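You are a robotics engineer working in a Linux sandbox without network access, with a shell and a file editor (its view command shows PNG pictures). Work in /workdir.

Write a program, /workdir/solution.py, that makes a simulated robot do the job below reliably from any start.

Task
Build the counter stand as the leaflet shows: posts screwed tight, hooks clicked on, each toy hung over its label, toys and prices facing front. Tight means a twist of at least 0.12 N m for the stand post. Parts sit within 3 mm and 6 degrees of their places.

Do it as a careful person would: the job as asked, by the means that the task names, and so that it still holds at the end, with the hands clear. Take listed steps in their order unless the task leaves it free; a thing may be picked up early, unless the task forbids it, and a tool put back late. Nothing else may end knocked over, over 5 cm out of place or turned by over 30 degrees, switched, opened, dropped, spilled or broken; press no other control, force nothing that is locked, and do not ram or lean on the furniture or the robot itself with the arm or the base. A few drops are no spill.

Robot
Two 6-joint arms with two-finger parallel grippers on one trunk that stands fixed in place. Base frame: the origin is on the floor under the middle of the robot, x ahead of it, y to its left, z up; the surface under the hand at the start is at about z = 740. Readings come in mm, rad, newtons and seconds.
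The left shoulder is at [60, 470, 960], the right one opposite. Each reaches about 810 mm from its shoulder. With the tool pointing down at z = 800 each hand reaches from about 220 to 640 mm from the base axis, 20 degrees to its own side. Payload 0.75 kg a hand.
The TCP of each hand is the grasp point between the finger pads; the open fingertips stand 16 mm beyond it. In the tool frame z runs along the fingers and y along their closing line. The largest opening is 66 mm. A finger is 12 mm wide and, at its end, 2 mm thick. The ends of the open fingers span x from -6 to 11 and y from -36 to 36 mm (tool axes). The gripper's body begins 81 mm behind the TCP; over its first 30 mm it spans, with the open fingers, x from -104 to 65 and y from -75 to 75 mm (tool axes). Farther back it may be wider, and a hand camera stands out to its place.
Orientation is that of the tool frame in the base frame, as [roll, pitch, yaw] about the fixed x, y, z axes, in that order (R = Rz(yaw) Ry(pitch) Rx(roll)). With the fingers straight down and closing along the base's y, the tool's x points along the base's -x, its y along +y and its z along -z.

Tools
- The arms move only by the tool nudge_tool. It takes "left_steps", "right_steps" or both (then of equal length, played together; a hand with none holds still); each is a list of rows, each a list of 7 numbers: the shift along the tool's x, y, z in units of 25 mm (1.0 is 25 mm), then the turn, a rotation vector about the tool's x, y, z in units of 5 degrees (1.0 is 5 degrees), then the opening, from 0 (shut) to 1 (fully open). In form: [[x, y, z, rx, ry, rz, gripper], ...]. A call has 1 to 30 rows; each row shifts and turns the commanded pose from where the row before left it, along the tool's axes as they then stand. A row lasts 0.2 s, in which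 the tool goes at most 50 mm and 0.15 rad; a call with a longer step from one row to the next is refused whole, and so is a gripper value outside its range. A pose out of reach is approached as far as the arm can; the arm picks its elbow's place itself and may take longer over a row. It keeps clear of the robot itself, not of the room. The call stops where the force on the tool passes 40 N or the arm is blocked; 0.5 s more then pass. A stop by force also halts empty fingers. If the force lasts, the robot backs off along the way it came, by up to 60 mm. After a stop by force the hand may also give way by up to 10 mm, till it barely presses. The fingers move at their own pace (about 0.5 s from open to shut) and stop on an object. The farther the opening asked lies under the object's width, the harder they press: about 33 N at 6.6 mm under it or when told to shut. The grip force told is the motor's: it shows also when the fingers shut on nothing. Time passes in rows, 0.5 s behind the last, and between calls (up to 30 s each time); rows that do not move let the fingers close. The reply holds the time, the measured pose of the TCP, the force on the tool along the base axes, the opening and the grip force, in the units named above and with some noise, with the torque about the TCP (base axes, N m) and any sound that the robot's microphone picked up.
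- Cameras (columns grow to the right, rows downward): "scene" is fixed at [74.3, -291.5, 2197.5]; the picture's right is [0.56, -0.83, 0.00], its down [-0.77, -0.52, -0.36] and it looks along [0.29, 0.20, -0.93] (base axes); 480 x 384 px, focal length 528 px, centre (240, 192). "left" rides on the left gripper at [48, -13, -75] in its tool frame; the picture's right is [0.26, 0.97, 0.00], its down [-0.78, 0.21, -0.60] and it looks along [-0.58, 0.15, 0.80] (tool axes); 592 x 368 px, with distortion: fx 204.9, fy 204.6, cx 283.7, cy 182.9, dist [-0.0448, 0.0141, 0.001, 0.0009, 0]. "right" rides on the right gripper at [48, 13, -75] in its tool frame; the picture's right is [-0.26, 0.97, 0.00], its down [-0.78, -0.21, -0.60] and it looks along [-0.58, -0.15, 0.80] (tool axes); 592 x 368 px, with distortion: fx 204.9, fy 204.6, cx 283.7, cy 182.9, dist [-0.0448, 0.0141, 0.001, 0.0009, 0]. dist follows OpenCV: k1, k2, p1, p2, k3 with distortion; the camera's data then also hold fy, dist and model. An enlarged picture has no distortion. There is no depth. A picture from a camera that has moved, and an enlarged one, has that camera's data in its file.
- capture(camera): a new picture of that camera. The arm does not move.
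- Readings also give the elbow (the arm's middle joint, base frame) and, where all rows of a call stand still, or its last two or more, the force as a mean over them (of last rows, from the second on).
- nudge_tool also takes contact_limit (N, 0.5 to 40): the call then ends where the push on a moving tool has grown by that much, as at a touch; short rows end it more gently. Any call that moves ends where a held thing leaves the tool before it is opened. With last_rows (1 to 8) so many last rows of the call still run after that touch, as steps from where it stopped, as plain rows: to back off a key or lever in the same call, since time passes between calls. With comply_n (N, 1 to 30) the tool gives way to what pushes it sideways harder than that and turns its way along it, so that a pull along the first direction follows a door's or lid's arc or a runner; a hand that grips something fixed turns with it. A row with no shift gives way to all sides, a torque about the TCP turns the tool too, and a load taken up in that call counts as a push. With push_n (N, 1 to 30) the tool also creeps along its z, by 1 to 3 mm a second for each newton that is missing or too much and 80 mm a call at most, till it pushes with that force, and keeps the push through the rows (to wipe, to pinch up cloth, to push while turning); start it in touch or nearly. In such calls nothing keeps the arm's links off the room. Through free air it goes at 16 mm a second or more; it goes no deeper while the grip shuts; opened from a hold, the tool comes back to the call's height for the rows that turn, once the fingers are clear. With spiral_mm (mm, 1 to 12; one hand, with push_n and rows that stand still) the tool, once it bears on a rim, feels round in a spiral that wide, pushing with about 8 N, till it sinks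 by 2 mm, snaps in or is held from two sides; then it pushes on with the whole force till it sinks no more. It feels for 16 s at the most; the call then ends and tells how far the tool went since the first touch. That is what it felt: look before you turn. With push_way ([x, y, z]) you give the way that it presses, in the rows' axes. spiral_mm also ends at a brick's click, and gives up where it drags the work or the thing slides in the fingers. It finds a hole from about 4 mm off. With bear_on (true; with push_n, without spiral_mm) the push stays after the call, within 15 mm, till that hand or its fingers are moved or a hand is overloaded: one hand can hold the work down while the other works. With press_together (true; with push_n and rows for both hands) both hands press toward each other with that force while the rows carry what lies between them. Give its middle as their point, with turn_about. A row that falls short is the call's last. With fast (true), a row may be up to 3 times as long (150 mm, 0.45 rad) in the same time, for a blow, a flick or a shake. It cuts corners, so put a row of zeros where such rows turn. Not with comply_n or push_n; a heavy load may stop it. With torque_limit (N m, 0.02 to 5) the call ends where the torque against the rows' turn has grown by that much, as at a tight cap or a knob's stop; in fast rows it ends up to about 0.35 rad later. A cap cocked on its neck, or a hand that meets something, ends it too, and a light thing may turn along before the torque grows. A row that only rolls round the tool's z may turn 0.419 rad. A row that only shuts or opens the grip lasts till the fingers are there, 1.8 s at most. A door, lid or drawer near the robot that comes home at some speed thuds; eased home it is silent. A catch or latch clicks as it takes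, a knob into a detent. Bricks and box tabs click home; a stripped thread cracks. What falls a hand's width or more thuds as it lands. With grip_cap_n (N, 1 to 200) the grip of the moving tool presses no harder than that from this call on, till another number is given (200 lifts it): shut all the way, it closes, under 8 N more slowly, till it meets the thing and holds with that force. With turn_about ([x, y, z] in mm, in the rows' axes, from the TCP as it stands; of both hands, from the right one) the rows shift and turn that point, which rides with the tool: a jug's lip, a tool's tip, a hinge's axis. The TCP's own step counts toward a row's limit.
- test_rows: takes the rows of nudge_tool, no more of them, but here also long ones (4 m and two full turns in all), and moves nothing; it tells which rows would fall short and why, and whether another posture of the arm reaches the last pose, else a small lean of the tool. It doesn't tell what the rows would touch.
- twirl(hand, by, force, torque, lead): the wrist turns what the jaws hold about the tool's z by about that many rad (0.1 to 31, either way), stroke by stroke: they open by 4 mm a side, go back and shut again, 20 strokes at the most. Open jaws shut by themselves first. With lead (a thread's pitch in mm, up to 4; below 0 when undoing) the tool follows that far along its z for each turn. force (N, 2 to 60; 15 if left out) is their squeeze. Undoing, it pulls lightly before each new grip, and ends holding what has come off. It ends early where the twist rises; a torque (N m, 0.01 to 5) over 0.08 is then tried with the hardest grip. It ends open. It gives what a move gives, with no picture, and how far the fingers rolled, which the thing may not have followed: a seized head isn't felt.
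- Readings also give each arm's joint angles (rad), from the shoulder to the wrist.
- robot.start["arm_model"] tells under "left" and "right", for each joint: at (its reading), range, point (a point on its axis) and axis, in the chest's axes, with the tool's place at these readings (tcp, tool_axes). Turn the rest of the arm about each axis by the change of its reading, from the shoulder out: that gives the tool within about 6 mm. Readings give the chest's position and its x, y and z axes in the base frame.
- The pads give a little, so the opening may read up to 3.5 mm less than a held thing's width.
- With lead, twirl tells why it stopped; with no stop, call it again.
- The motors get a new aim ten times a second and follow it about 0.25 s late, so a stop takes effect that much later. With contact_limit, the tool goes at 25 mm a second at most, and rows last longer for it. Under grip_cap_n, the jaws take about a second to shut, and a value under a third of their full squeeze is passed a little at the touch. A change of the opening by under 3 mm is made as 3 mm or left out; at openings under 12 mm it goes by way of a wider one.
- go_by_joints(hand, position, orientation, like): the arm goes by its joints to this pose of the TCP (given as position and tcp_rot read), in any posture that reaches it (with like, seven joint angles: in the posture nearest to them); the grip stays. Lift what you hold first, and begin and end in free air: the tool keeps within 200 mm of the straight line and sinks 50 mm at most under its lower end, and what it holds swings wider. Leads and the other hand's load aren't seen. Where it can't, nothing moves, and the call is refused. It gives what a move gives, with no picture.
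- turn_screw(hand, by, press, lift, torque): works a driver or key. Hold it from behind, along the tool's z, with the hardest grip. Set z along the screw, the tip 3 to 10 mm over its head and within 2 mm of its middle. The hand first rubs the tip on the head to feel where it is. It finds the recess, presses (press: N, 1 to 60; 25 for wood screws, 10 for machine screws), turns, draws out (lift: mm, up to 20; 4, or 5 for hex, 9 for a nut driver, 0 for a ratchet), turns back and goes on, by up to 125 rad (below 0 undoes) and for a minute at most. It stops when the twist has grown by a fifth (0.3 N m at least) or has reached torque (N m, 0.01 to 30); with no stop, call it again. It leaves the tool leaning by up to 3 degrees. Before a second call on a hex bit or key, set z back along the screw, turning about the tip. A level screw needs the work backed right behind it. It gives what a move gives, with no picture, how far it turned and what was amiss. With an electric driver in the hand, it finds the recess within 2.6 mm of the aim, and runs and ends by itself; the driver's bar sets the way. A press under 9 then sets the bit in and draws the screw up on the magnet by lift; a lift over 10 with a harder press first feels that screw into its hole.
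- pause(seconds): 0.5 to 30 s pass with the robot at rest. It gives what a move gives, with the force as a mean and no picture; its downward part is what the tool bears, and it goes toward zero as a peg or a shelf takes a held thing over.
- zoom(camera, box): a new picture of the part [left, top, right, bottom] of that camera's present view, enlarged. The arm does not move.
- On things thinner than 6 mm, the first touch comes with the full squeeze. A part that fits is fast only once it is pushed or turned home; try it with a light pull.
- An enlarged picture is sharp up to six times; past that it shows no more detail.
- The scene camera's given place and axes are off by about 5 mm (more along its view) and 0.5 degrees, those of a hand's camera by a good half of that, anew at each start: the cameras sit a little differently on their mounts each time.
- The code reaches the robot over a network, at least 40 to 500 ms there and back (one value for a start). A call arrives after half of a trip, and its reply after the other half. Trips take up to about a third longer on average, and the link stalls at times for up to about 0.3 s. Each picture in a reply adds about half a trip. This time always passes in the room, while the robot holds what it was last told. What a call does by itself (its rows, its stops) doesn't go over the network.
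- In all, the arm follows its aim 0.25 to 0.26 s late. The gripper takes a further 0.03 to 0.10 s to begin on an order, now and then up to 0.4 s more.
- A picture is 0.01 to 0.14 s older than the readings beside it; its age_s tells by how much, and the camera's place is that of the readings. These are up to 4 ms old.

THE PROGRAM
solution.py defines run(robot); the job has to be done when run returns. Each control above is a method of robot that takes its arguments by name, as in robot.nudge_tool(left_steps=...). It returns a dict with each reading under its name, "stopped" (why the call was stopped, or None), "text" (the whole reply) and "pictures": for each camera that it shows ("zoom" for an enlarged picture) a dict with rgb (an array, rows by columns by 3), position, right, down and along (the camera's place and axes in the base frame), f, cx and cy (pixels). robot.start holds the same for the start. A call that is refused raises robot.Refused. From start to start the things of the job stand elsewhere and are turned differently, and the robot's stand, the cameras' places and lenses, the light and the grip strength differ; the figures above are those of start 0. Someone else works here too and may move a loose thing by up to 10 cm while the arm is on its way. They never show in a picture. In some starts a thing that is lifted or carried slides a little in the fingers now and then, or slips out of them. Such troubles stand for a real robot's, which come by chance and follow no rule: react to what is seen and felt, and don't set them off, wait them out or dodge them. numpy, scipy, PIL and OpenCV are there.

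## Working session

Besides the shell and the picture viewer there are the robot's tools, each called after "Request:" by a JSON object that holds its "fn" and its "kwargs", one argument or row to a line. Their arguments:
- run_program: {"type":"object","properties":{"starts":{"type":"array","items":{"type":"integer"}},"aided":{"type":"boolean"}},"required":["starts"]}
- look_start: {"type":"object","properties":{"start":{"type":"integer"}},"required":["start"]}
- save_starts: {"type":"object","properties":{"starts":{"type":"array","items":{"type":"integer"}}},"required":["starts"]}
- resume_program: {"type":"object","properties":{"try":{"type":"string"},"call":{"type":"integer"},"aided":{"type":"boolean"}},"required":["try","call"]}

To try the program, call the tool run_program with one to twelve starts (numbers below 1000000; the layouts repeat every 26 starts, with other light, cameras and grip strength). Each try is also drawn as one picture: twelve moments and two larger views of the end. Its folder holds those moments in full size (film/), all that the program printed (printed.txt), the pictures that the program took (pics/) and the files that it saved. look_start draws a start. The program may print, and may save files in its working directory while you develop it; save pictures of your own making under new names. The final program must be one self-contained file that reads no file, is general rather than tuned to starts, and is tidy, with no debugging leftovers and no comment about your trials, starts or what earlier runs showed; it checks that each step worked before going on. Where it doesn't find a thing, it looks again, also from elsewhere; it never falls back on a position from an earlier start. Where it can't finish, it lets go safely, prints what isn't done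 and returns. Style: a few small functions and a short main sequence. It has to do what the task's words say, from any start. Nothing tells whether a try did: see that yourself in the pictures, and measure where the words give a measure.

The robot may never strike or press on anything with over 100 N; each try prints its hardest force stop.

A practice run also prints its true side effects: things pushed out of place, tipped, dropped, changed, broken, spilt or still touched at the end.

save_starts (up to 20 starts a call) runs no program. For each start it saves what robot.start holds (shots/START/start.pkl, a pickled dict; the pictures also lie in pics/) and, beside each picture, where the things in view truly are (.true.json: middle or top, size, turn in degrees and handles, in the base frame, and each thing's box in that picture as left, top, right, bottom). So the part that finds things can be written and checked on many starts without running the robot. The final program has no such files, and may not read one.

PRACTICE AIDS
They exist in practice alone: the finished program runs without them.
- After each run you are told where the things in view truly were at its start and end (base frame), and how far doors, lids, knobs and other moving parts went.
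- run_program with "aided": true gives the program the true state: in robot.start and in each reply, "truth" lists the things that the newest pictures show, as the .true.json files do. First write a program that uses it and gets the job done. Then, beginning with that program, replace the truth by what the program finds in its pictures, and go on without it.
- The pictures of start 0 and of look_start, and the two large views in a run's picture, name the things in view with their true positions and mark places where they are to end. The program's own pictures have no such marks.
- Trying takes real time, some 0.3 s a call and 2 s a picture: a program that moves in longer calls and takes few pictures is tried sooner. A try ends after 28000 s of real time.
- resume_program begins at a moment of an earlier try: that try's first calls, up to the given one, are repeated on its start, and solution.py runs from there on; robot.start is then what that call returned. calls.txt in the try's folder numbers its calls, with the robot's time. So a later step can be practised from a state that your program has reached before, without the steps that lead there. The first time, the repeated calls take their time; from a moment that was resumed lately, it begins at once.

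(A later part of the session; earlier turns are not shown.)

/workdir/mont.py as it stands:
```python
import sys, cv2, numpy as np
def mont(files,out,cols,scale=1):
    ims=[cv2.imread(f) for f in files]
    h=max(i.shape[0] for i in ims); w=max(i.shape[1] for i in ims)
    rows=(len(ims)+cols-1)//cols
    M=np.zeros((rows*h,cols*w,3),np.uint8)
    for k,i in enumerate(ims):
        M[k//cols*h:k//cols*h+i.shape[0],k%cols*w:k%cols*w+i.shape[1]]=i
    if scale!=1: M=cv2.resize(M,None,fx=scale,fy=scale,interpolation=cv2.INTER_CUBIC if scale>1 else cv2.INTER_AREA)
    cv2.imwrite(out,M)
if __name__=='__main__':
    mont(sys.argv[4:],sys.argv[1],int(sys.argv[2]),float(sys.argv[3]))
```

```bash
cd /workdir && ./lg 039_start70 'INSTALL|PICK|GRIP|HANDOVER|SEAT|STEP|SITS|MISHAP|PUSH|PULL' 170 606 
```

```text
606 SITS bar ([[-1.3, -1.2, -0.9], [-1.3, -1.5, -0.4]], [-0.7, -0.1, -0.1])
606 INSTALL hook 3 0
606 PICK hook 1 0 0 115 6.8 81 [6.72 -33.5 18.52] [-0.71 0 -0.71]
619 GRIP hook 3.0 2.5 33.2
620 SEAT 1.3
639 STEP 1 ([[0.3, -0.0, 1.8]], [-0.1, -0.9, -0.6]) [3.1 1.8 2.7]
643 SITS hook ([[0.4, 0.0, 1.7]], [1.6, -1.4, 0.2])
654 PUSH 17 [-0.3 0.8 3.7] True
655 INSTALL hook 4 0
655 PICK hook 1 0 0 100 3.2 156 [3.87 -29.96 21.15] [-0.36 0.34 -0.87]
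664 GRIP hook 3.0 2.5 33.1
665 SEAT 0.3
682 STEP 1 ([[-0.5, 0.4, 1.7]], [0.4, 0.7, -0.2]) [-1 -1.9 1.5]
686 SITS hook ([[0.0, 0.8, 1.2]], [1.7, -0.9, 0.3])
696 PUSH 17 [2.8 3.5 2.5] False
704 PUSH 22 [3.2 3 1.2] True
705 INSTALL hook 5 0
705 PICK hook 1 0 0 81 2.7 199 [0 -29.96 21.92] [0 0.34 -0.94]
714 GRIP hook 3.0 2.5 32.8
715 SEAT 0.3
731 STEP 1 ([[0.4, 0.7, 1.5]], [0.3, -1.1, 0.3]) [-0.4 -0.8 2.2]
735 SITS hook ([[0.8, 1.1, 1.1]], [2.1, -2.0, 0.6])
743 PUSH 17 [-0.6 -1.3 3] False
750 PUSH 22 [5.2 2.1 4.1] True
751 INSTALL hook 6 0
751 PICK hook 1 0 0 79 2.3 217 [0 -26.5 21.3] [0 0 -1.]
759 GRIP hook 3.0 2.5 32.9
760 SEAT 0.3
775 STEP 1 ([[0.6, 0.8, 1.3]], [0.2, -0.3, -0.1]) [-0.5 0.3 2.3]
779 SITS hook ([[1.0, 1.1, 1.1]], [1.9, -1.9, 0.2])
790 PUSH 17 [-1.2 0.2 1.1] True
791 INSTALL toy card 10 0
791 PICK toy card 0 6 0 135 12.6 40 [40.08 0 -14.28] [-0.87 0 0.5]
802 GRIP toy card 1.6 1.8 33.1
803 SEAT inf
803 HANDOVER toy card 6.8 [18 19 19 20 19 19 19 19 20 19 20 20.] [27.22 0 56.11] [-0.5 0 -0.87]
816 GRIP toy card 1.6 0.4 32.9
818 SEAT 1.6
840 STEP 1 ([[2.0, -38.5, 9.5]], [-0.2, 0.2, -0.0]) [-3.1 -4.3 -1.6]
843 STEP 2 ([[2.3, -24.5, 5.5]], [0.3, -0.1, 0.3]) [-4.2 -4.6 -1.1]
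846 STEP 3 ([[2.2, -1.9, 4.9]], [0.1, 0.5, 0.4]) [-3.9 -4.4 -1.4]
850 SITS toy card ([[1.4, -2.3, 0.9]], [1.4, 0.9, 0.4])
850 INSTALL toy card 9 0
850 PICK toy card 0 6 0 10 5.8 57 [-27.22 0 56.11] [0.5 0 -0.87]
860 GRIP toy card 1.6 7.9 32.9
861 SEAT 1.4
867 SEAT inf
867 HANDOVER toy card 10.2 [21 21 21 21 21 21 21 22 22 22 22 22.] [31.61 0 54.28] [-0.87 0 -0.5]
880 GRIP toy card 1.6 0.4 33.0
882 SEAT inf
882 HANDOVER toy card 6.2 [17 17 20 20 20 20 20 21 21 20 21 21.] [-27.22 0 56.11] [0.5 0 -0.87]
895 GRIP toy card 1.6 0.4 33.1
897 SEAT 1.4
903 SEAT inf
903 HANDOVER toy card 10.2 [21 21 21 22 21 21 21 21 22 22 21 22.] [31.61 0 39.28] [-0.87 0 -0.5]
917 GRIP toy card 1.6 0.4 33.0
919 SEAT inf
919 HANDOVER toy card 6.2 [17 18 20 20 20 20 21 21 20 21 20 21.] [-27.22 0 56.11] [0.5 0 -0.87]
933 GRIP toy card 1.6 0.4 33.3
935 MISHAP no grip gets the toy card to its seat [0.4, 14.4]
938 INSTALL toy card 9 1
938 SEAT 1.4
953 STEP 1 ([[3.3, -40.2, 9.0]], [-0.4, 0.3, 0.2]) [0.2 1.1 -0.3]
956 STEP 2 ([[2.0, -25.3, 3.5]], [-0.1, 0.0, -0.1]) [-0.7 1.5 0]
959 STEP 3 ([[0.8, -1.1, 3.0]], [-0.4, -0.1, -0.2]) [-5 4.6 -1]
963 SITS toy card ([[0.6, -1.3, 0.9]], [0.7, -0.3, -0.3])
963 INSTALL toy card 7 0
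963 PICK toy card 0 5 0 114 10.1 7 [41.05 0 -48.34] [-0.97 0 0.26]
973 GRIP toy card 1.6 4.3 33.4
974 SEAT inf
974 HANDOVER toy card 5.0 [16 17 18 25 24 24 24 24 24 24 24 24.] [24.82 0 56.12] [-0.26 0 -0.97]
990 GRIP toy card 1.6 0.4 33.7
992 SEAT 0.7
1013 STEP 1 ([[0.5, -39.2, 10.2]], [-0.1, -0.1, 0.1]) [-0.8 -2.5 -1.9]
1016 STEP 2 ([[1.8, -25.2, 4.1]], [-0.1, 0.0, -0.2]) [-2.2 -2.5 -2.5]
1019 STEP 3 ([[-0.8, 0.2, 4.3]], [0.2, 0.3, -0.2]) [0.4 0.9 -0.3]
1023 SITS toy card ([[-1.2, -0.2, 0.0]], [0.6, -1.5, -0.2])
1023 INSTALL toy card 8 0
1023 PICK toy card 0 4 0 18 7.6 69 [-34.5 0 50.5] [1 0 -0.]
1035 GRIP toy card 1.6 1.4 32.8
1036 SEAT inf
1036 HANDOVER toy card 4.4 [16 16 16 16 16 17 16 16 16 17 16 17.] [34.49 0 50.54] [-0.71 0 -0.71]
1052 GRIP toy card 1.6 0.4 32.9
1054 SEAT 0.3
1077 STEP 1 ([[-1.2, -39.5, 11.1]], [0.5, -0.2, 0.5]) [0.7 0.9 -2]
1080 STEP 2 ([[-1.3, -23.6, 4.2]], [-1.2, 1.8, 0.7]) [0.2 0.3 -0.3]
1083 STEP 3 ([[0.6, 2.1, 4.2]], [-1.1, 1.5, -0.4]) [-0.1 0.6 0]
1087 SITS toy card ([[0.5, 2.1, 0.1]], [-0.7, 1.7, -0.2])
1087 INSTALL price holder 11 0
1087 PICK price holder 1 0 0 60 8.6 95 [-4.92 0 24.76] [0.17 0 -0.98]
1102 GRIP price holder 11 10.1 33.6
1103 SEAT inf
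1103 HANDOVER price holder 7.3 [18 18 23 23 23 23 23 23 23 23 28 29.] [0 -12.5 13.5] [0 1 -0.]
1115 GRIP price holder 52 51.1 33.6
1117 SEAT 0.3
1133 STEP 1 ([[-0.1, 0.5, 0.6]], [-0.0, -0.1, -0.1]) [-0.1 1.5 0.1]
1137 SITS price holder ([[0.2, 0.3, 0.8]], [0.2, -0.6, -0.0])
1137 INSTALL price holder 12 0
1137 PICK price holder 1 0 0 66 3.0 182 [-0.38 0 26.18] [-0.34 0 -0.94]
1147 GRIP price holder 11 10.4 32.8
1148 SEAT 0.7
1166 STEP 1 ([[-0.2, 0.4, 1.1]], [0.1, 0.3, -0.2]) [0.2 0 0.2]
1170 SITS price holder ([[-1.2, 0.2, 0.7]], [-1.4, -0.6, -0.5])
1170 INSTALL price holder 13 0
1170 PICK price holder 1 0 0 67 1.4 283 [6.2 0 23.79] [-0.34 0 -0.94]
1182 GRIP price holder 11 10.1 32.8
1183 SEAT 0.3
1199 STEP 1 ([[0.5, -0.6, 1.2]], [-0.1, -0.1, -0.1]) [-0.9 -0.7 1.4]
1203 SITS price holder ([[0.3, -0.3, 0.8]], [0.3, -0.5, -0.1])
1203 INSTALL price holder 14 0
1203 PICK price holder 1 2 0 56 9.1 3 [-7.28 0 22.61] [0.5 0 -0.87]
1217 GRIP price holder 11 10.1 32.8
1218 SEAT 2.3
1236 STEP 1 ([[0.7, -0.7, 1.3]], [0.3, 0.2, 0.2]) [1.4 4.1 5.3]
1240 SITS price holder ([[0.2, -0.3, 0.8]], [-0.4, 0.4, -0.3])
1240 INSTALL header 15 0
1240 PICK header 1 0 1 35 4.8 160 [29.29 0 48.27] [-0.53 0 -0.85]
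1251 GRIP header 4 2.9 32.9
1252 SEAT 1.5
1280 STEP 1 ([[0.1, -0.9, 7.5], [0.1, 0.7, 7.4]], [-0.3, 0.0, 0.3]) [5 1.8 0.9]
1283 STEP 2 ([[-0.3, -0.8, 1.3], [-0.3, 0.4, 1.4]], [-0.2, -0.0, 0.2]) [-1.9 -1.3 -0.4]
1287 SITS header ([[-0.4, -0.5, 0.2], [-0.4, 0.8, -0.5]], [0.3, 0.1, 0.2])
1289 SITS toy card ([[1.0, 9.4, -84.8]], [-179.6, 0.6, -2.2])
1294 SITS toy card ([[2.0, 8.5, -84.7]], [-179.7, 0.3, -2.8])
1296 SITS toy card ([[0.6, 8.6, -84.9]], [-179.6, 0.9, -2.6])
1298 SITS toy card ([[1.3, 9.5, -84.9]], [-179.4, 0.5, -2.6])
1298 MISHAP the toy card does not sit in its seat [65.2, 65.9]
1302 SITS toy card ([[1.2, 0.2, 0.8]], [-0.1, 1.3, 0.2])
1303 SITS toy card ([[-0.7, -1.3, -0.5]], [0.2, -1.5, -0.6])
1306 SITS toy card ([[2.8, -3.1, 0.6]], [1.2, 1.2, 0.3])
1307 SITS price holder ([[0.6, -1.2, 1.1]], [-0.2, -0.5, 0.3])
1308 SITS price holder ([[-0.4, -1.8, 1.3]], [1.3, -0.4, -0.3])
1309 SITS price holder ([[0.5, 0.3, 1.6]], [4.1, -1.0, 0.0])
1313 SITS price holder ([[1.3, -1.3, 1.7]], [0.1, 0.6, 0.2])
1313 INSTALL toy card 7 0
1313 PICK toy card 0 0 0 0 inf 0 [-17.51 0 50.54] [-0.71 0 -0.71]
1313 MISHAP no hand gets at the toy card [65.2, 65.9]
1315 INSTALL toy card 7 1
1315 PICK toy card 0 0 0 0 inf 0 [-17.51 0 50.54] [-0.71 0 -0.71]
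1315 MISHAP no hand gets at the toy card [65.2, 65.9]
1316 INSTALL toy card 7 2
1316 PICK toy card 0 0 0 0 inf 0 [-17.51 0 50.54] [-0.71 0 -0.71]
1316 MISHAP no hand gets at the toy card [65.2, 65.9]
1317 INSTALL toy card 7 3
1317 PICK toy card 0 0 0 0 inf 0 [-17.51 0 50.54] [-0.71 0 -0.71]
1317 MISHAP no hand gets at the toy card [65.2, 65.9]
1318 INSTALL toy card 7 4
1318 PICK toy card 0 0 0 0 inf 0 [-17.51 0 50.54] [-0.71 0 -0.71]
1318 MISHAP no hand gets at the toy card [65.2, 65.9]
1319 INSTALL toy card 7 5
1319 PICK toy card 0 0 0 0 inf 0 [-17.51 0 50.54] [-0.71 0 -0.71]
1319 MISHAP no hand gets at the toy card [65.2, 65.9]
1320 INSTALL toy card 7 6
1320 PICK toy card 0 0 0 0 inf 0 [-17.51 0 50.54] [-0.71 0 -0.71]
1320 MISHAP no hand gets at the toy card [65.2, 65.9]
```

```bash
cd /workdir && ./lg 039_start55 '.' 400 5 13; ./lg 039_start55 '.' 400 52 62; ls runs/039_start55; sed -n 5,12p runs/039_start55/calls.txt | cut -c1-300; cat build.py; ls dev
```

```text
5 move r 2 4.6s tcp [40.1 -250.3 1121.3] miss [0.1 -0.3 1.3] dq [-1.4 -2.7 -2.4 1.3 1 -2] F [1.4 0.3 1] w 66.0
7 MISHAP the right arm is not where it was sent [66.0, 66.0]
10 TEXT ['right hand out of reach, approached as far as the arm can: row 1 (row 1: joint 5 at its end (1 is at the shoulder); short by 9.0 mm and 0.052 rad)']
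12 move r 2 3.6s tcp [40.1 -251 1121.4] miss [0.1 -1 1.4] dq [3.6 -4.6 -1.3 -4.1 2.3 4.9] F [0.8 1.3 1.3] w 66.0
13 move r 2 4.7s tcp [-4.9 197.4 888.1] miss [2.4 0.1 -1.3] dq [-3.5 2.4 -1.6 -1.1 2.2 -2.7] F [0.6 -3.1 -0.2] w 66.0
52 move r 2 9.6s tcp [41 -250 1120.3] miss [1 -0.1 0.3] dq [-7.1 -1.4 0 3 -0.2 -5.1] F [-0.6 -1.2 -0.1] w 66.0
53 MISHAP the right arm is not where it was sent [66.0, 66.0]
55 fit s_base ok 0.94 sur 0.1 inno [-0.1 0.1 0 -0.1 0 0] at [468.6 136.2 752.5]
56 move l 4 3.5s tcp [41.7 250.8 1138.1] miss [0.8 0.6 -1.8] dq [3.4 -0.8 7 0 -1.4 7.2] F [-0.6 1 -3.2] w 66.0
57 fit s_base ok 0.93 sur 0.1 inno [0.2 -0.1 0.1 -0.1 0 0] at [468.7 136.2 752.5]
57 MISHAP no clear way for the right arm [66.0, 66.0]
58 fit s_base ok 0.95 sur 0.0 inno [-0.1 0 0 0 0 0] at [468.8 136.3 752.5]
58 MISHAP no clear way for the right arm [66.0, 66.0]
59 TEXT ['the right upper arm leant on something, up to 45 N', 'hardest press of base, trunk or arm so far: 45 N', 'stopped in row 23 (right hand): the arm was blocked (upper arm on something outside); the commanded pose is now the measured one']
60 TEXT ['hardest press of base, trunk or arm so far: 45 N']
61 TEXT ['hardest press of base, trunk or arm so far: 45 N']
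62 TEXT ['hardest press of base, trunk or arm so far: 45 N']
62 move r 4 11.8s tcp [38.6 -249.1 1117.7] miss [-1.5 0.9 -2.3] dq [2 8.2 1.5 4.7 0.1 -2.4] F [-0.7 1.1 -0.4] w 66.0
calls.txt
film
film.png
fits
log.txt
pics
plan28.jpg
plan28.pkl
printed.txt
solution.py
5 13.2 s nudge_tool
6 17.7 s nudge_tool
7 21.9 s nudge_tool
8 22.7 s go_by_joints
9 26.7 s nudge_tool
10 27.5 s nudge_tool
11 31.9 s go_by_joints
12 35.5 s nudge_tool
import glob,sys
parts=[open(f).read().rstrip('\n') for f in sorted(glob.glob('/workdir/src/*.py'))]
code='\n\n\n'.join(parts)+'\n'
open('/workdir/dev/sol.py','w').write(code)
extra=''.join('\n\n'+open('/workdir/dev/'+f+'.py').read() for f in sys.argv[1:])
open('/workdir/solution.py','w').write(code+extra)
__pycache__
dbg.py
det.py
e0.py
e1.py
e10.py
e2.py
e3.py
e4.py
e5.py
e6.py
e7.py
e8.py
e9.py
ex.py
fake.py
k0.py
m0.py
metro.py
sol.py
v0.py
x.py
```

```bash
cd /workdir && ./lg 039_start70 'PRINT toy|INSTALL toy|SITS toy' 170 963 1300; cat src/45*
```

```text
963 PRINT toy card 0 [-0.01 0.31 -0.1 -0.1]
963 SITS toy card ([[0.6, -1.3, 0.9]], [0.7, -0.3, -0.3])
963 INSTALL toy card 7 0
967 PRINT toy card 0 [0.4 0.4 0.4 0.4]
998 PRINT toy card 0 [-0.06 -0.08 0.14 -0.1]
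1001 PRINT toy card 0 [-0.06 -0.08 0.13 -0.1]
1006 PRINT toy card 0 [-0.06 -0.09 0.17 -0.09]
1012 PRINT toy card 0 [-0.07 -0.1 0.17 -0.09]
1015 PRINT toy card 0 [-0.07 -0.1 0.2 -0.09]
1018 PRINT toy card 0 [-0.07 -0.1 0.24 -0.08]
1022 PRINT toy card 0 [-0.08 -0.1 0.27 -0.09]
1023 SITS toy card ([[-1.2, -0.2, 0.0]], [0.6, -1.5, -0.2])
1023 INSTALL toy card 8 0
1028 PRINT toy card 0 [0.55 0.57 0.52 0.68]
1032 PRINT toy card 0 [0.49 0.52 0.47 0.64]
1062 PRINT toy card 0 [-0.1 0.01 -0.1 0.08]
1065 PRINT toy card 0 [-0.1 0.01 -0.1 0.08]
1070 PRINT toy card 0 [-0.1 -0.02 -0.1 0.22]
1076 PRINT toy card 0 [-0.1 -0.03 -0.1 0.28]
1079 PRINT toy card 0 [-0.1 -0.05 -0.1 0.36]
1082 PRINT toy card 0 [-0.1 -0.07 -0.1 0.34]
1086 PRINT toy card 0 [-0.1 -0.06 -0.1 0.34]
1087 SITS toy card ([[0.5, 2.1, 0.1]], [-0.7, 1.7, -0.2])
1288 PRINT toy card 3 [0.27 0.28 0.31 0.36]
1289 SITS toy card ([[1.0, 9.4, -84.8]], [-179.6, 0.6, -2.2])
1294 PRINT toy card 0 [0.3 0.33 0.28 0.28]
1294 SITS toy card ([[2.0, 8.5, -84.7]], [-179.7, 0.3, -2.8])
1296 PRINT toy card 0 [0.41 0.38 0.38 0.37]
1296 SITS toy card ([[0.6, 8.6, -84.9]], [-179.6, 0.9, -2.6])
1298 PRINT toy card 0 [0.33 0.21 0.2 0.25]
1298 SITS toy card ([[1.3, 9.5, -84.9]], [-179.4, 0.5, -2.6])
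# ------------------------------------------------------------------------------------------- reading what is printed

TOYS = [("MONKEY", 25, 27), ("BOUNCY BALLS", 27.5, 107), ("SPIN TOPS", 26.5, 58), ("LITTLE FISH", 26.5, 170)]


def ink_of(shape, *lines):
    """The ink on a shape's broad face, at 2 pixels a mm. Each line is (words, left, right, top, bottom)."""
    face = np.zeros((2 * (shape.high - shape.low))[::-2].round().astype(int), "f4")
    for words, *bounds in lines:
        ink = cv2.putText(np.zeros((90, 700), "u1"), words, (10, 65), cv2.FONT_HERSHEY_SIMPLEX, 2, 255, 7)
        x, y, width, height = cv2.boundingRect(ink)
        left, right, top, bottom = np.rint(np.multiply(bounds, [2, 2, -2, -2]) + 2 * shape.high[[0, 0, 2, 2]]).astype(int)
        face[top:bottom, left:right] = cv2.resize(ink[y:y + height, x:x + width], (right - left, bottom - top),
                                                  interpolation=cv2.INTER_AREA)
    return cv2.GaussianBlur(face, (0, 0), 1.2)


def face_in(picture, shape, placed, screens):
    """A straight view of the broad face that a shape turns to the camera, and a mask of what shows of it."""
    xs, zs = (np.arange(shape.high[k] - 0.25, shape.low[k], -0.5) for k in (0, 2))
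    side = np.sign(inv(placed)[1, 3])
    points = apply(placed, box(zs, [side * shape.high[1]], side * xs)[:, ::-1])
    shows = (picture.holds(points) & ~hidden(points, np.zeros(3), screens, 2)).reshape(len(zs), -1)
    pixels = picture.project(points).astype("f4").reshape(len(zs), -1, 2)
    return cv2.remap(picture.rgb, pixels, None, cv2.INTER_CUBIC), np.pad(shows[6:-6, 6:-6], 6)


def agreement(rgb, shows, ink):
    """How well (-1 to 1) the fine dark strokes on a face agree with the ink that is expected there."""
    grey = rgb[..., 1].astype("f4") + 5
    dark = cv2.GaussianBlur(1 - grey / cv2.morphologyEx(grey, cv2.MORPH_CLOSE, np.ones((11, 11))), (0, 0), 1)
    return unit(dark[shows] - dark[shows].mean()) @ unit(ink[shows] - ink[shows].mean()) if shows.sum() > 150 else 0


CARD_INKS = [ink_of(CARD, (title, -26.5, 26.5, 33.5, bottom), ("I" * 24, -15.5, 17, -16.5, -31), ("3+", -29, -20.5, -38.5, -47.5))
             for title, bottom, _ in TOYS]
PRICE_INK = ink_of(PRICE, ("9", -17.5, -8.5, 16.5, 6.5), ("90", -7, 2, 12.5, 7))


def read_card(rgb, shows, front):
    """How much a face looks like each toy's card: the front by its colour, the back by its title and bar code."""
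    if front:
        hue, saturation, _ = cv2.cvtColor(rgb, cv2.COLOR_RGB2HSV)[shows].T.astype(int)
        return np.array([np.sum((abs(hue - toy[2]) < 8) & (saturation > 85)) for toy in TOYS]) / (len(hue) + 200) - 0.1
    rows = np.arange(len(rgb))[:, None]
    return np.array([agreement(rgb, shows & (rows > 46) & (rows < 57), ink) + agreement(rgb, shows & (rows > 130), ink)
                     for ink in CARD_INKS]) / 2


def read_price(rgb, shows, front):
    """How much a face looks like a price holder's printed front, or like its blank back."""
    printed = agreement(rgb, shows, PRICE_INK)
    return np.array([printed if front else 0.7 - max(printed, 0.35)])
```

```bash
cd /workdir && ls runs/039_start70/fits | grep -E "^(12(8|9)[0-9]|1022|967)" ; python mont.py tmp/m.png 3 1 $(ls runs/039_start70/fits/* | grep -E "/0?(1288|1294|1296|1298|1022|967).*card") ; ./lg 039_start70 'PRINT toy|CONFIRM toy' 170 0 800; cat dev/dbg.py dev/x.py dev/e1.py
```

```text
1022_l_hook.jpg
1022_l_toy_card.jpg
1280_r_bar.jpg
1280_r_bar.pkl
1280_r_header.jpg
1280_r_post.jpg
1280_r_post.pkl
1282_l_bar.jpg
1282_l_header.jpg
1282_l_post.jpg
1282_l_post.pkl
1283_r_bar.jpg
1283_r_bar.pkl
1283_r_header.jpg
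1283_r_post.jpg
1283_r_post.pkl
1286_l_bar.jpg
1286_l_header.jpg
1286_l_post.jpg
1286_l_post.pkl
1287_r_bar.jpg
1287_r_bar.pkl
1287_r_header.jpg
1287_r_post.jpg
1287_r_post.pkl
1288_l_hook.jpg
1288_l_toy_card.jpg
1289_r_hook.jpg
1289_r_toy_card.jpg
1294_r_hook.jpg
1294_r_toy_card.jpg
1296_r_hook.jpg
1296_r_toy_card.jpg
1298_r_hook.jpg
1298_r_toy_card.jpg
95 PRINT toy card 1 [0.56 0.53 0.73 0.46]
97 PRINT toy card 0 [0.59 0.57 0.77 0.5]
97 CONFIRM toy card True [639.58 67.14 752.99]
99 PRINT toy card 1 [0.56 0.59 0.53 0.7]
101 PRINT toy card 0 [0.56 0.6 0.53 0.72]
101 CONFIRM toy card True [437.49 307.19 758.24]
103 PRINT toy card 0 [0.6 0.79 0.61 0.57]
105 PRINT toy card 0 [0.59 0.77 0.59 0.55]
105 CONFIRM toy card True [293.68 261.05 763.86]
107 PRINT toy card 0 [0.79 0.52 0.6 0.46]
109 PRINT toy card 0 [0.8 0.53 0.61 0.46]
109 CONFIRM toy card True [646.6 276.99 754.8]
796 PRINT toy card 0 [0.76 0.5 0.58 0.43]
798 PRINT toy card 0 [0.76 0.49 0.57 0.42]
# ---- development harness (appended by build.py)
import traceback, pickle, os, time, sys, types, io
np.set_printoptions(precision=2, suppress=True, linewidth=220)
cv2.setNumThreads(1)
class Enough(BaseException): pass
class DBG: limit = 99999; on = False; n = 0; t = 0; name = ''; k = 0; log = None; world = None
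def note(*a):
    if DBG.log is None: DBG.log = open('log.txt', 'w'); os.makedirs('fits', exist_ok=True)
    print('[%d %.0fs c%.0f]' % (DBG.n, DBG.t, time.process_time()), *a, file=DBG.log, flush=True)
def draw(pic, items, screens=(), im=None):
    im = pic.rgb[:, :, ::-1].copy() if im is None else im
    for shape, T, col in items:
        P, _ = pic.outline(shape, T, screens, 300)
        for u in pic.project(apply(T, P)): cv2.circle(im, (int(u[0] * 8), int(u[1] * 8)), 6, col, -1, cv2.LINE_AA, 3)
    return im
def _wrap(cls, name):
    def deco(f):
        old = getattr(cls, name); setattr(cls, name, lambda *a, **k: f(old, *a, **k))
    return deco
@_wrap(World, 'call')
def _(old, self, control, **a):
    DBG.world = self
    r = old(self, control, **a); DBG.n += 1; DBG.t = r.get('t', DBG.t); DBG.reply = r
    if 'truth' in r: DBG.truth = r['truth']
    extra = [l for l in r['text'].split('\n') if not l.startswith(('t:', 'left_', 'right_', 'chest', 'left joints allow', 'right joints allow', 'stops so far'))]
    if DBG.n > DBG.limit: raise Enough
    if control != 'zoom' and extra: note('  TEXT', extra)
    return r
@_wrap(World, 'measure')
def _(old, self, camera, picture, body, *a, **k):
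    DBG.name = camera.name[0] + '_' + body.name.replace(' ', '_'); before = body.middle; DBG.on = True
    ok = old(self, camera, picture, body, *a, **k); f = DBG.fit; DBG.on = False
    note('  fit', DBG.name, 'ok' if ok else 'FAIL', 'share %.2f sur %.1f' % (f.share, f.surprise), 'inno', DBG.inno, 'at', body.middle.round(1))
    return ok
@_wrap(Picture, 'fit')
def _(old, self, shape, expected, cov, screens):
    f = DBG.fit = old(self, shape, expected, cov, screens); DBG.k += 1
    if not DBG.on: return f
    if DBG.log is None: note('')
    m = pose(shape.middle); DBG.inno = (twist_of(inv(expected @ m) @ f.pose @ m) / [1, 1, 1, DEG, DEG, DEG]).round(1)
    im = draw(self, [(shape, expected, (0, 0, 255)), (shape, f.pose, (0, 255, 0))], screens)
    cv2.putText(im, '%d %s %.2f %.0f' % (DBG.n, DBG.name, f.share, f.surprise), (3, 14), 0, .5, (0, 255, 255), 1)
    cv2.imwrite('fits/%04d_%s.jpg' % (DBG.n, DBG.name), im)
    if f.share < 0.6 or f.surprise > 20 or DBG.n < 260: dump(dict(data=dict(rgb=self.rgb, f=self.focal, cx=self.centre[0] + .5, cy=self.centre[1] + .5), shape=shape, expected=expected, cov=cov, screens=screens, fit=f), 'fits/%04d_%s.pkl' % (DBG.n, DBG.name))
    return f
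@_wrap(Arm, 'follow')
def _(old, self, path, *a, **k):
    t = DBG.t; old(self, path, *a, **k)
    note('    move', self.side[0], len(path), '%.1fs' % (DBG.t - t), 'tcp', self.tool.pose[:3, 3].round(1), 'miss', (self.tool.pose - self.poses(self.goal)[6])[:3, 3].round(1), 'dq', ((self.joints - self.goal) * 1e3).round(1), 'F', self.force, 'w', self.width)
    if abs(self.joints - self.goal).max() > .09: note('ASTRAY', self.goal, self.joints, [l for l in DBG.reply['text'].split('\n') if not l.startswith((self.other.side, 'chest'))], DBG.reply['stopped'])
def _named():
    G = globals(); out = {}
    for k, v in G.items():
        if isinstance(v, (Shape, type, types.FunctionType)) and (isinstance(v, Shape) or getattr(v, '__module__', None) == World.__module__): out[k] = v
        elif type(v).__name__ == 'Kind': out[k] = v
        elif isinstance(v, list) and v and isinstance(v[0], Shape): out.update({'%s#%d' % (k, i): x for i, x in enumerate(v)})
    return out
def dump(obj, f):
    ids = {id(v): k for k, v in _named().items()}
    if DBG.world is not None: ids[id(DBG.world.robot)] = '#robot'
    ids.pop(id(None), 0)
    class P(pickle.Pickler):
        def persistent_id(s, o): return ids.get(id(o))
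    with open(f, 'wb') as h: P(h).dump(obj)
def undump(f, robot=None):
    names = _named(); names['#robot'] = robot
    class U(pickle.Unpickler):
        def persistent_load(s, k): return names.get(k)
    return U(open(f, 'rb')).load()
def checkpoint(world, tag):
    note('CHECKPOINT', tag); dump((world, DBG.n), 'state_%s.pkl' % tag)
def restore(robot, f):
    world, DBG.n = undump(f, robot); DBG.world = world
    if robot:
        for a in world.arms: a.read(robot.start)
    return world
def shot(w, cam, c, r, name):
    p = w.snap(cam, np.array(c, float), r); cv2.imwrite('%s.png' % name, p.rgb[..., ::-1]); return p
def keep_plan(w, view):
    cv2.imwrite('plan%d.jpg' % DBG.n, view.rgb[..., ::-1]); l = view.light; view.light = None; dump((view, w), 'plan%d.pkl' % DBG.n); view.light = l
def misfit(self):
    error = inv(self.host.pose @ self.seat @ self.kind.turns) @ self.pose
    error = error[norm(turn_of(error), axis=1).argmin()]
    return ((apply(self.pose, self.kind.spots) - apply(self.pose @ inv(error), self.kind.spots)) @ self.host.pose[:3, :3]).round(1).tolist(), (turn_of(error) / DEG).round(1).tolist()
def report(w):
    import re; sys.path.insert(0, '/workdir'); from truthlib import things
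    T = things(int(re.search(r'start(\d+)', os.getcwd())[1]) % 26); off = w.base.middle - [t for t in T if 'base' in t['name']][0]['centre']
    for t in T:
        b = min(w.bodies, key=lambda b: norm(t['centre'] + off - b.middle) + 1e3 * (not b.known)); R = b.pose; e = b.middle - off - t['centre']
        dy = (np.arctan2(R[1, 0], R[0, 0]) / DEG - t['yaw'] + 180) % 360 - 180; dt = np.arccos(R[2, 2].clip(-1, 1)) / DEG - t['tilt']
        bad = norm(e) > 8 or abs(dt) > 6 or (abs(dy) > 8 and len(b.shape.turns) == 1) or ('card' in t['name'] and 'ybgp'[b.looks[0].argmax()] != t['name'][0])
        note('BADBODY' if bad else 'BODY', t['name'], t['centre'], b.name, e.round(), 'tilt', t['tilt'], round(dt), 'dyaw', round(dy))
    note('MISSING', [b.name for b in w.bodies if not b.known])
_run=run
def run(robot):
    DBG.limit=1900
    try: _run(robot)
    except Enough: print('ENOUGH',[p.name for p in DBG.world.parts if not p.done])
```

View /workdir/tmp/m.png

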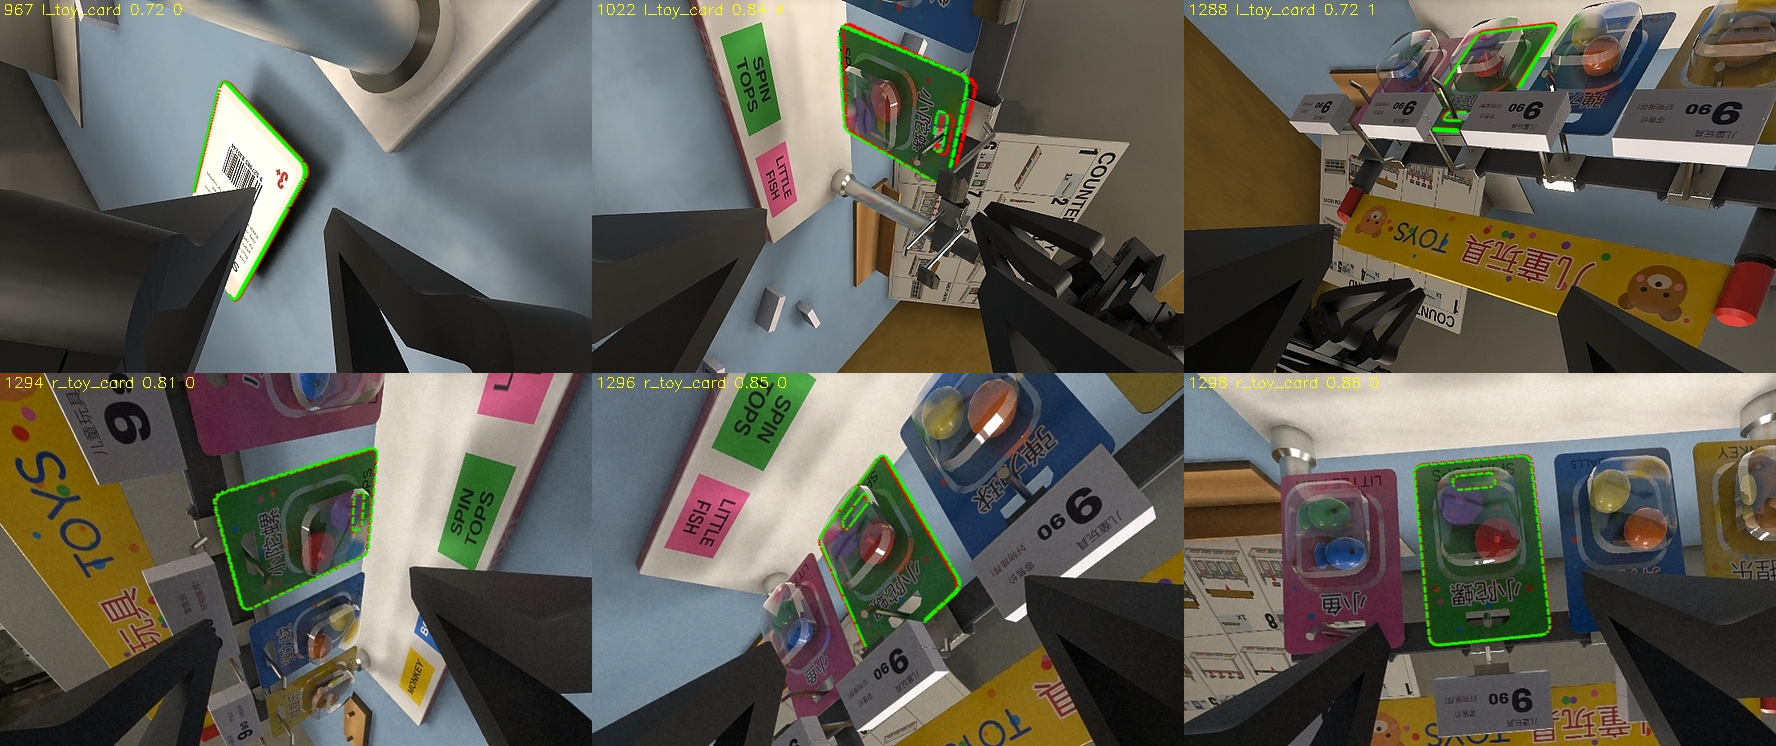

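View /workdir/runs/039_start55/film.png

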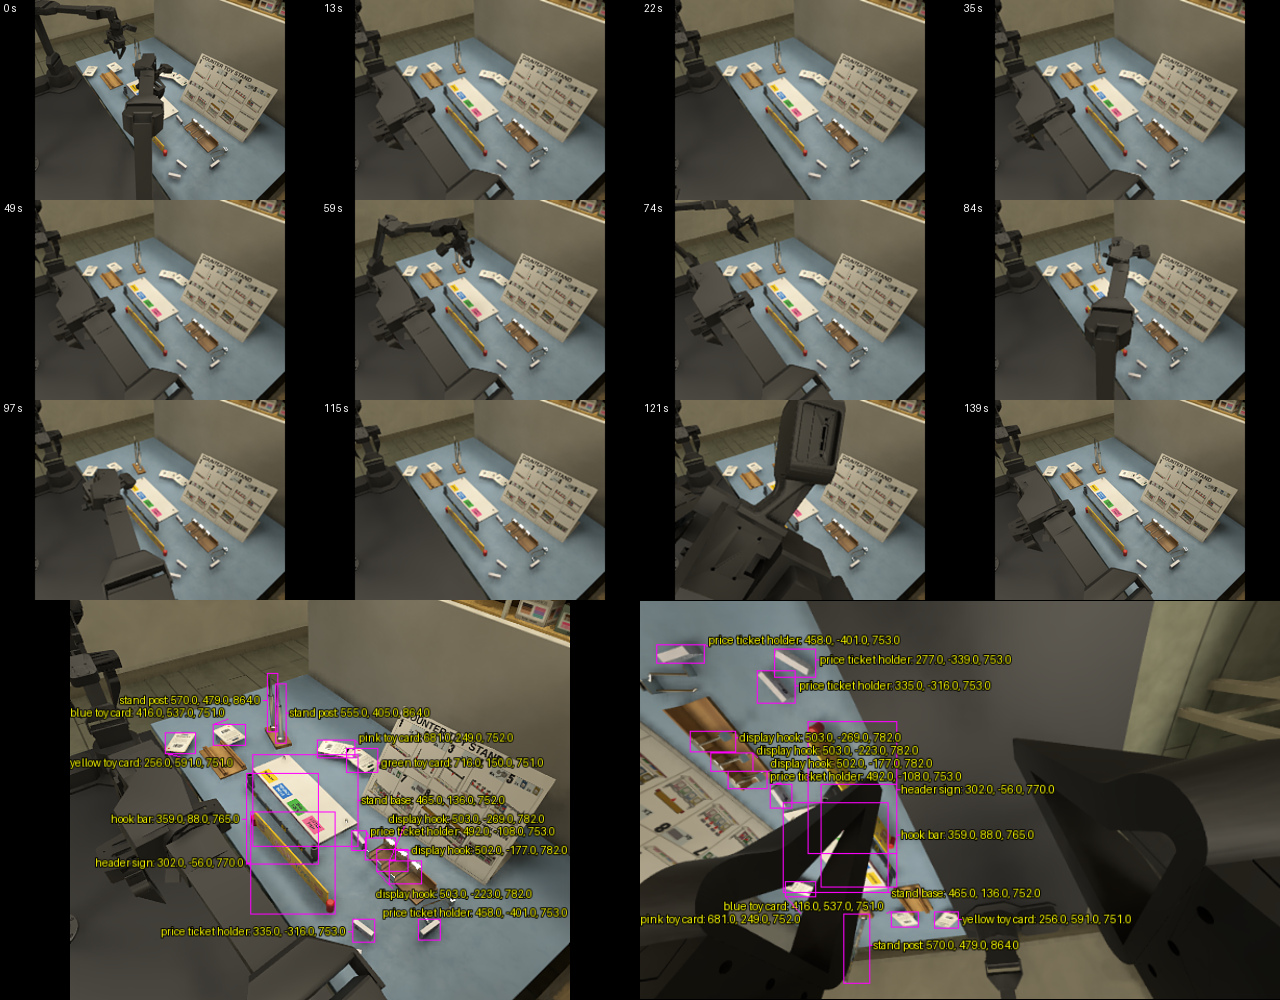

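```bash
cd /workdir && ./lg 039_start66 'INSTALL|PICK|GRIP|HANDOVER|SEAT|MISHAP|PULL|TEXT' 200 754; echo; ./lg 039_start76 'INSTALL|PICK|GRIP|HANDOVER|SEAT|MISHAP|PULL|PUSH|SITS hook' 170 567
```

```text
767 TEXT ['heard: snap']
768 INSTALL hook 4 0
768 PICK hook 1 0 0 116 4.8 213 [7.16 -29.96 18.96] [-0.66 0.34 -0.66]
779 GRIP hook 3.0 2.5 32.9
780 SEAT 0.9
818 TEXT ['heard: snap']
819 INSTALL hook 5 0
819 PICK hook 1 0 0 116 3.8 290 [7.16 -29.96 18.96] [-0.66 0.34 -0.66]
830 GRIP hook 3.0 2.5 32.3
831 SEAT 0.9
854 TEXT ['heard: snap']
872 INSTALL hook 6 0
872 PICK hook 1 0 0 83 2.2 294 [0 -33.43 21.33] [0 0.64 -0.77]
882 GRIP hook 3.0 2.5 32.9
883 SEAT 0.2
922 TEXT ['heard: snap']
923 INSTALL toy card 8 0
923 PICK toy card 0 4 0 127 12.0 98 [23.9 0 -58.24] [0.26 0 0.97]
936 GRIP toy card 1.6 1.0 33.1
937 SEAT inf
937 HANDOVER toy card 8.4 [20 20 20 20 20 20 20 20 20 20 20 20.] [31.61 0 39.28] [-0.87 0 -0.5]
951 GRIP toy card 1.6 0.0 33.1
953 SEAT inf
953 HANDOVER toy card 4.4 [16 16 16 15 16 15 15 16 15 16 16 16.] [-29.54 0 40.49] [0.71 0 -0.71]
972 GRIP toy card 1.6 0.2 32.9
974 SEAT 0.4
1008 INSTALL toy card 7 0
1008 PICK toy card 0 6 0 8 5.7 163 [-24.82 0 56.12] [0.26 0 -0.97]
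1020 GRIP toy card 1.6 6.1 33.1
1021 SEAT 0.7
1026 SEAT inf
1026 HANDOVER toy card 9.1 [20 19 20 20 20 20 20 20 20 20 20 19.] [33.3 0 52.58] [-0.97 0 -0.26]
1040 GRIP toy card 1.6 0.4 33.0
1042 SEAT inf
1042 HANDOVER toy card 5.1 [16 16 18 24 24 24 24 24 24 25 25 25.] [-24.82 0 56.12] [0.26 0 -0.97]
1056 GRIP toy card 1.6 0.4 33.0
1058 SEAT 0.7
1064 SEAT inf
1064 HANDOVER toy card 9.1 [20 20 20 20 20 20 20 20 20 20 20 20.] [33.3 0 37.58] [-0.97 0 -0.26]
1078 GRIP toy card 1.6 0.1 30.7
1080 SEAT inf
1080 HANDOVER toy card 5.1 [16 17 17 25 25 24 24 24 24 24 24 24.] [-24.82 0 56.12] [0.26 0 -0.97]
1095 GRIP toy card 1.6 0.2 32.4
1097 MISHAP no grip gets the toy card to its seat [0.2, 14.2]
1100 INSTALL toy card 7 1
1100 SEAT 0.6
1130 INSTALL toy card 9 0
1130 PICK toy card 0 3 0 9 5.0 60 [-31.58 0 54.3] [0.26 0 -0.97]
1133 TEXT ['stopped in row 24 (left hand): the force on the tool passed its limit at 45 N (the readings are from after the stop); the commanded pose is now the measured one']
1133 MISHAP stopped in row 24 (left hand): the force on the tool passed its limit at 45 N (the readings are from after the stop); the commanded pose is now the measured one [24.2, 66.0]
1136 INSTALL toy card 9 1
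1136 PICK toy card 0 3 0 9 5.0 60 [-31.58 0 54.3] [0.26 0 -0.97]
1142 MISHAP the toy card is not where it was [24.5, 66.0]
1144 INSTALL toy card 10 0
1164 PICK toy card 0 4 0 32 7.2 92 [-34.5 0 35.5] [1 0 -0.]
1172 GRIP toy card 1.6 0.0 32.1
1173 SEAT inf
1173 HANDOVER toy card 4.4 [16 16 16 16 16 16 16 16 16 16 16 16.] [34.49 0 50.54] [-0.71 0 -0.71]
1186 GRIP toy card 1.6 0.4 33.5
1188 SEAT 0.4
1218 INSTALL toy card 9 2
1240 PICK toy card 0 3 0 19 8.7 37 [-34.5 0 43.5] [1 0 -0.]
1250 GRIP toy card 1.6 0.4 32.4
1251 SEAT inf
1251 HANDOVER toy card 6.0 [17 17 18 22 21 21 22 21 21 21 22 21.] [27.22 0 56.11] [-0.5 0 -0.87]
1263 GRIP toy card 1.6 0.4 33.2
1265 SEAT 1.7
1295 INSTALL price holder 11 0
1295 PICK price holder 1 0 0 109 8.3 203 [21.2 0 23.79] [-0.34 0 -0.94]
1305 GRIP price holder 11 10.4 32.9
1306 SEAT inf
1306 HANDOVER price holder 6.3 [17 18 17 18 17 17 17 17 17 18 18 18.] [-21.79 0 23.2] [0.94 0 -0.34]
1319 GRIP price holder 11 10.3 33.0
1321 SEAT 0.3
1342 INSTALL price holder 12 0
1342 PICK price holder 1 0 0 30 7.7 241 [-10.74 0 25.14] [-0.77 0 -0.64]
1353 GRIP price holder 11 10.2 33.0
1354 SEAT 2.5
1384 INSTALL price holder 13 0
1384 PICK price holder 1 0 0 71 1.6 269 [8.14 0 21.26] [-0.64 0 -0.77]
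1393 GRIP price holder 11 10.3 33.3
1394 SEAT 0.5
1415 INSTALL price holder 14 0
1415 PICK price holder 1 0 0 71 1.7 304 [8.14 0 21.26] [-0.64 0 -0.77]
1424 GRIP price holder 11 10.1 32.8
1425 SEAT 0.4
1445 INSTALL header 15 0
1445 PICK header 0 0 0 47 9.3 155 [73.36 0 51.97] [-0.53 0 -0.85]
1457 GRIP header 4 3.0 33.3
1458 SEAT 2.2

567 INSTALL bar 2 1
567 SEAT 0.3
638 INSTALL hook 3 0
638 PICK hook 1 0 0 98 10.6 88 [3.64 -26.5 20.58] [-0.38 0 -0.92]
647 GRIP hook 3.0 2.6 33.0
648 SEAT inf
648 HANDOVER hook 8.3 [19 19 19 19 19 20 20 21 21 21 28 28.] [-10.5 -81.3 18.5] [1 0 -0.]
661 GRIP hook 2.7 1.3 33.3
663 SEAT 0.3
685 SITS hook ([[0.4, 0.2, 1.0]], [1.0, -0.5, -0.1])
695 PUSH 17 [-5.6 1.9 -0.5] False
701 PUSH 22 [-4.7 3.2 -1] True
702 INSTALL hook 4 0
702 PICK hook 1 0 0 202 11.7 123 [9.9 -81.3 26.95] [-0.71 0 -0.71]
714 GRIP hook 2.7 1.3 33.2
715 SEAT inf
715 HANDOVER hook 6.8 [18 18 19 22 23 23 23 22 23 23 23 23.] [-2.96 -23.46 18.94] [0.36 -0.34 -0.87]
728 GRIP hook 3.0 2.6 33.0
730 SEAT 0.8
757 SITS hook ([[0.1, 0.6, 1.2]], [1.5, -0.4, 0.3])
765 PUSH 17 [0.1 -1.5 1.6] True
766 INSTALL hook 5 0
766 PICK hook 1 0 0 116 4.0 241 [7.16 -29.96 18.96] [-0.66 0.34 -0.66]
779 GRIP hook 3.0 2.6 32.9
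780 SEAT 1.1
803 SITS hook ([[0.6, 0.1, 1.8]], [1.8, -1.2, 0.3])
813 PUSH 17 [-2.4 1.3 4.7] False
819 PUSH 22 [0.4 -0.9 0.2] False
825 PUSH 27 [-2.5 0.8 -4.1] False
826 MISHAP the hook does not click on [0.0, 16.6]
829 INSTALL hook 5 1
832 SITS hook ([[3.9, 1.5, 1.8]], [2.6, -4.8, -0.1])
834 SITS hook ([[4.9, 1.6, 1.3]], [2.4, -5.4, 0.4])
836 SITS hook ([[3.7, 0.4, -0.7]], [0.8, -6.5, 0.9])
836 MISHAP the hook does not sit in its seat [65.9, 16.6]
838 INSTALL hook 6 0
838 PICK hook 1 0 0 100 3.3 246 [3.87 -29.96 21.15] [-0.36 0.34 -0.87]
848 GRIP hook 3.0 2.6 33.3
849 SEAT 0.3
876 SITS hook ([[0.4, 0.4, 1.5]], [1.6, -0.9, 0.5])
887 PUSH 17 [3.5 3.4 1] True
888 INSTALL hook 5 2
888 PICK hook 0 0 0 83 2.1 178 [0 -33.43 21.33] [0 0.64 -0.77]
897 GRIP hook 3.0 2.6 33.0
899 SEAT 0.2
923 SITS hook ([[-0.6, 0.1, 1.4]], [1.1, 0.7, 0.0])
932 PUSH 17 [0.4 -1.3 0.3] True
933 INSTALL toy card 9 0
933 PICK toy card 0 3 0 19 4.5 17 [-34.5 0 43.5] [1 0 -0.]
941 GRIP toy card 1.6 0.3 33.1
942 SEAT 0.6
969 INSTALL toy card 7 0
969 PICK toy card 0 6 0 8 5.5 132 [-24.82 0 56.12] [0.26 0 -0.97]
982 GRIP toy card 1.6 4.5 33.1
983 SEAT 0.7
988 SEAT inf
988 HANDOVER toy card 9.1 [20 20 20 20 20 20 20 20 20 20 20 20.] [35.12 0 30.82] [-0.97 0 -0.26]
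1005 GRIP toy card 1.6 0.3 31.9
1007 SEAT inf
1007 HANDOVER toy card 5.1 [15 16 17 24 24 24 24 23 24 24 24 25.] [-24.82 0 56.12] [0.26 0 -0.97]
1019 MISHAP the toy card is not where it was [14.4, 0.3]
1022 INSTALL toy card 7 1
1022 SEAT inf
1022 HANDOVER toy card 5.1 [16 16 17 24 24 25 24 24 24 24 25 25.] [-24.82 0 56.12] [0.26 0 -0.97]
1038 GRIP toy card 1.6 0.6 33.4
1040 SEAT 0.7
1090 INSTALL toy card 8 0
1090 PICK toy card 0 6 0 8 4.6 90 [-24.82 0 56.12] [0.26 0 -0.97]
1102 GRIP toy card 1.6 4.8 33.4
1103 SEAT 0.7
1108 SEAT inf
1108 HANDOVER toy card 9.1 [20 20 20 20 21 20 20 20 21 20 20 20.] [33.3 0 26.42] [-0.97 0 0.26]
1122 GRIP toy card 1.6 0.3 32.7
1124 SEAT inf
1124 HANDOVER toy card 5.1 [16 16 18 22 22 22 22 22 22 22 22 22.] [-24.82 0 56.12] [0.26 0 -0.97]
1141 MISHAP the toy card is not where it was [14.4, 0.3]
1144 INSTALL toy card 8 1
1144 SEAT inf
1144 HANDOVER toy card 5.1 [16 17 18 22 22 23 22 23 22 23 22 22.] [-24.82 0 56.12] [0.26 0 -0.97]
1159 GRIP toy card 1.6 0.3 32.8
1161 SEAT 0.6
1168 SEAT inf
1168 HANDOVER toy card 9.1 [20 20 20 20 20 20 20 20 21 21 21 21.] [35.12 0 30.82] [-0.97 0 -0.26]
1183 GRIP toy card 1.6 0.3 32.7
1185 SEAT inf
1185 HANDOVER toy card 5.1 [16 16 17 21 22 22 22 22 22 22 22 22.] [-24.82 0 56.12] [0.26 0 -0.97]
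1199 GRIP toy card 1.6 0.3 33.3
1201 SEAT 0.6
1230 INSTALL toy card 10 0
1230 PICK toy card 0 6 0 10 6.7 44 [-27.22 0 56.11] [0.5 0 -0.87]
1245 GRIP toy card 1.6 5.1 33.0
1246 SEAT 1.5
1273 INSTALL price holder 11 0
1273 PICK price holder 0 0 0 111 7.8 187 [22.28 0 22.61] [-0.5 0 -0.87]
1283 GRIP price holder 11 10.2 32.9
1284 SEAT 1.3
1305 INSTALL price holder 12 0
1305 PICK price holder 1 0 0 60 8.2 184 [-4.92 0 24.76] [0.17 0 -0.98]
1315 GRIP price holder 11 10.2 32.9
1316 SEAT inf
1316 HANDOVER price holder 7.3 [18 18 28 29 29 28 29 29 28 28 29 29.] [0 -12.5 13.5] [0 1 -0.]
1331 GRIP price holder 52 51.2 32.8
1333 SEAT 0.2
1355 INSTALL price holder 13 0
1355 PICK price holder 1 0 0 70 3.3 209 [2.78 0 25.76] [-0.64 0 -0.77]
1368 GRIP price holder 11 10.2 33.1
1369 SEAT 0.9
1395 INSTALL price holder 14 0
1395 PICK price holder 1 0 0 147 4.2 142 [0 -10.72 24.33] [0 0.64 -0.77]
1407 GRIP price holder 52 51.2 33.2
1408 SEAT 0.2
1430 INSTALL header 15 0
1430 PICK header 0 0 0 29 2.8 163 [4.29 0 48.27] [-0.53 0 -0.85]
1441 GRIP header 4 2.9 33.0
1442 SEAT 0.9
```

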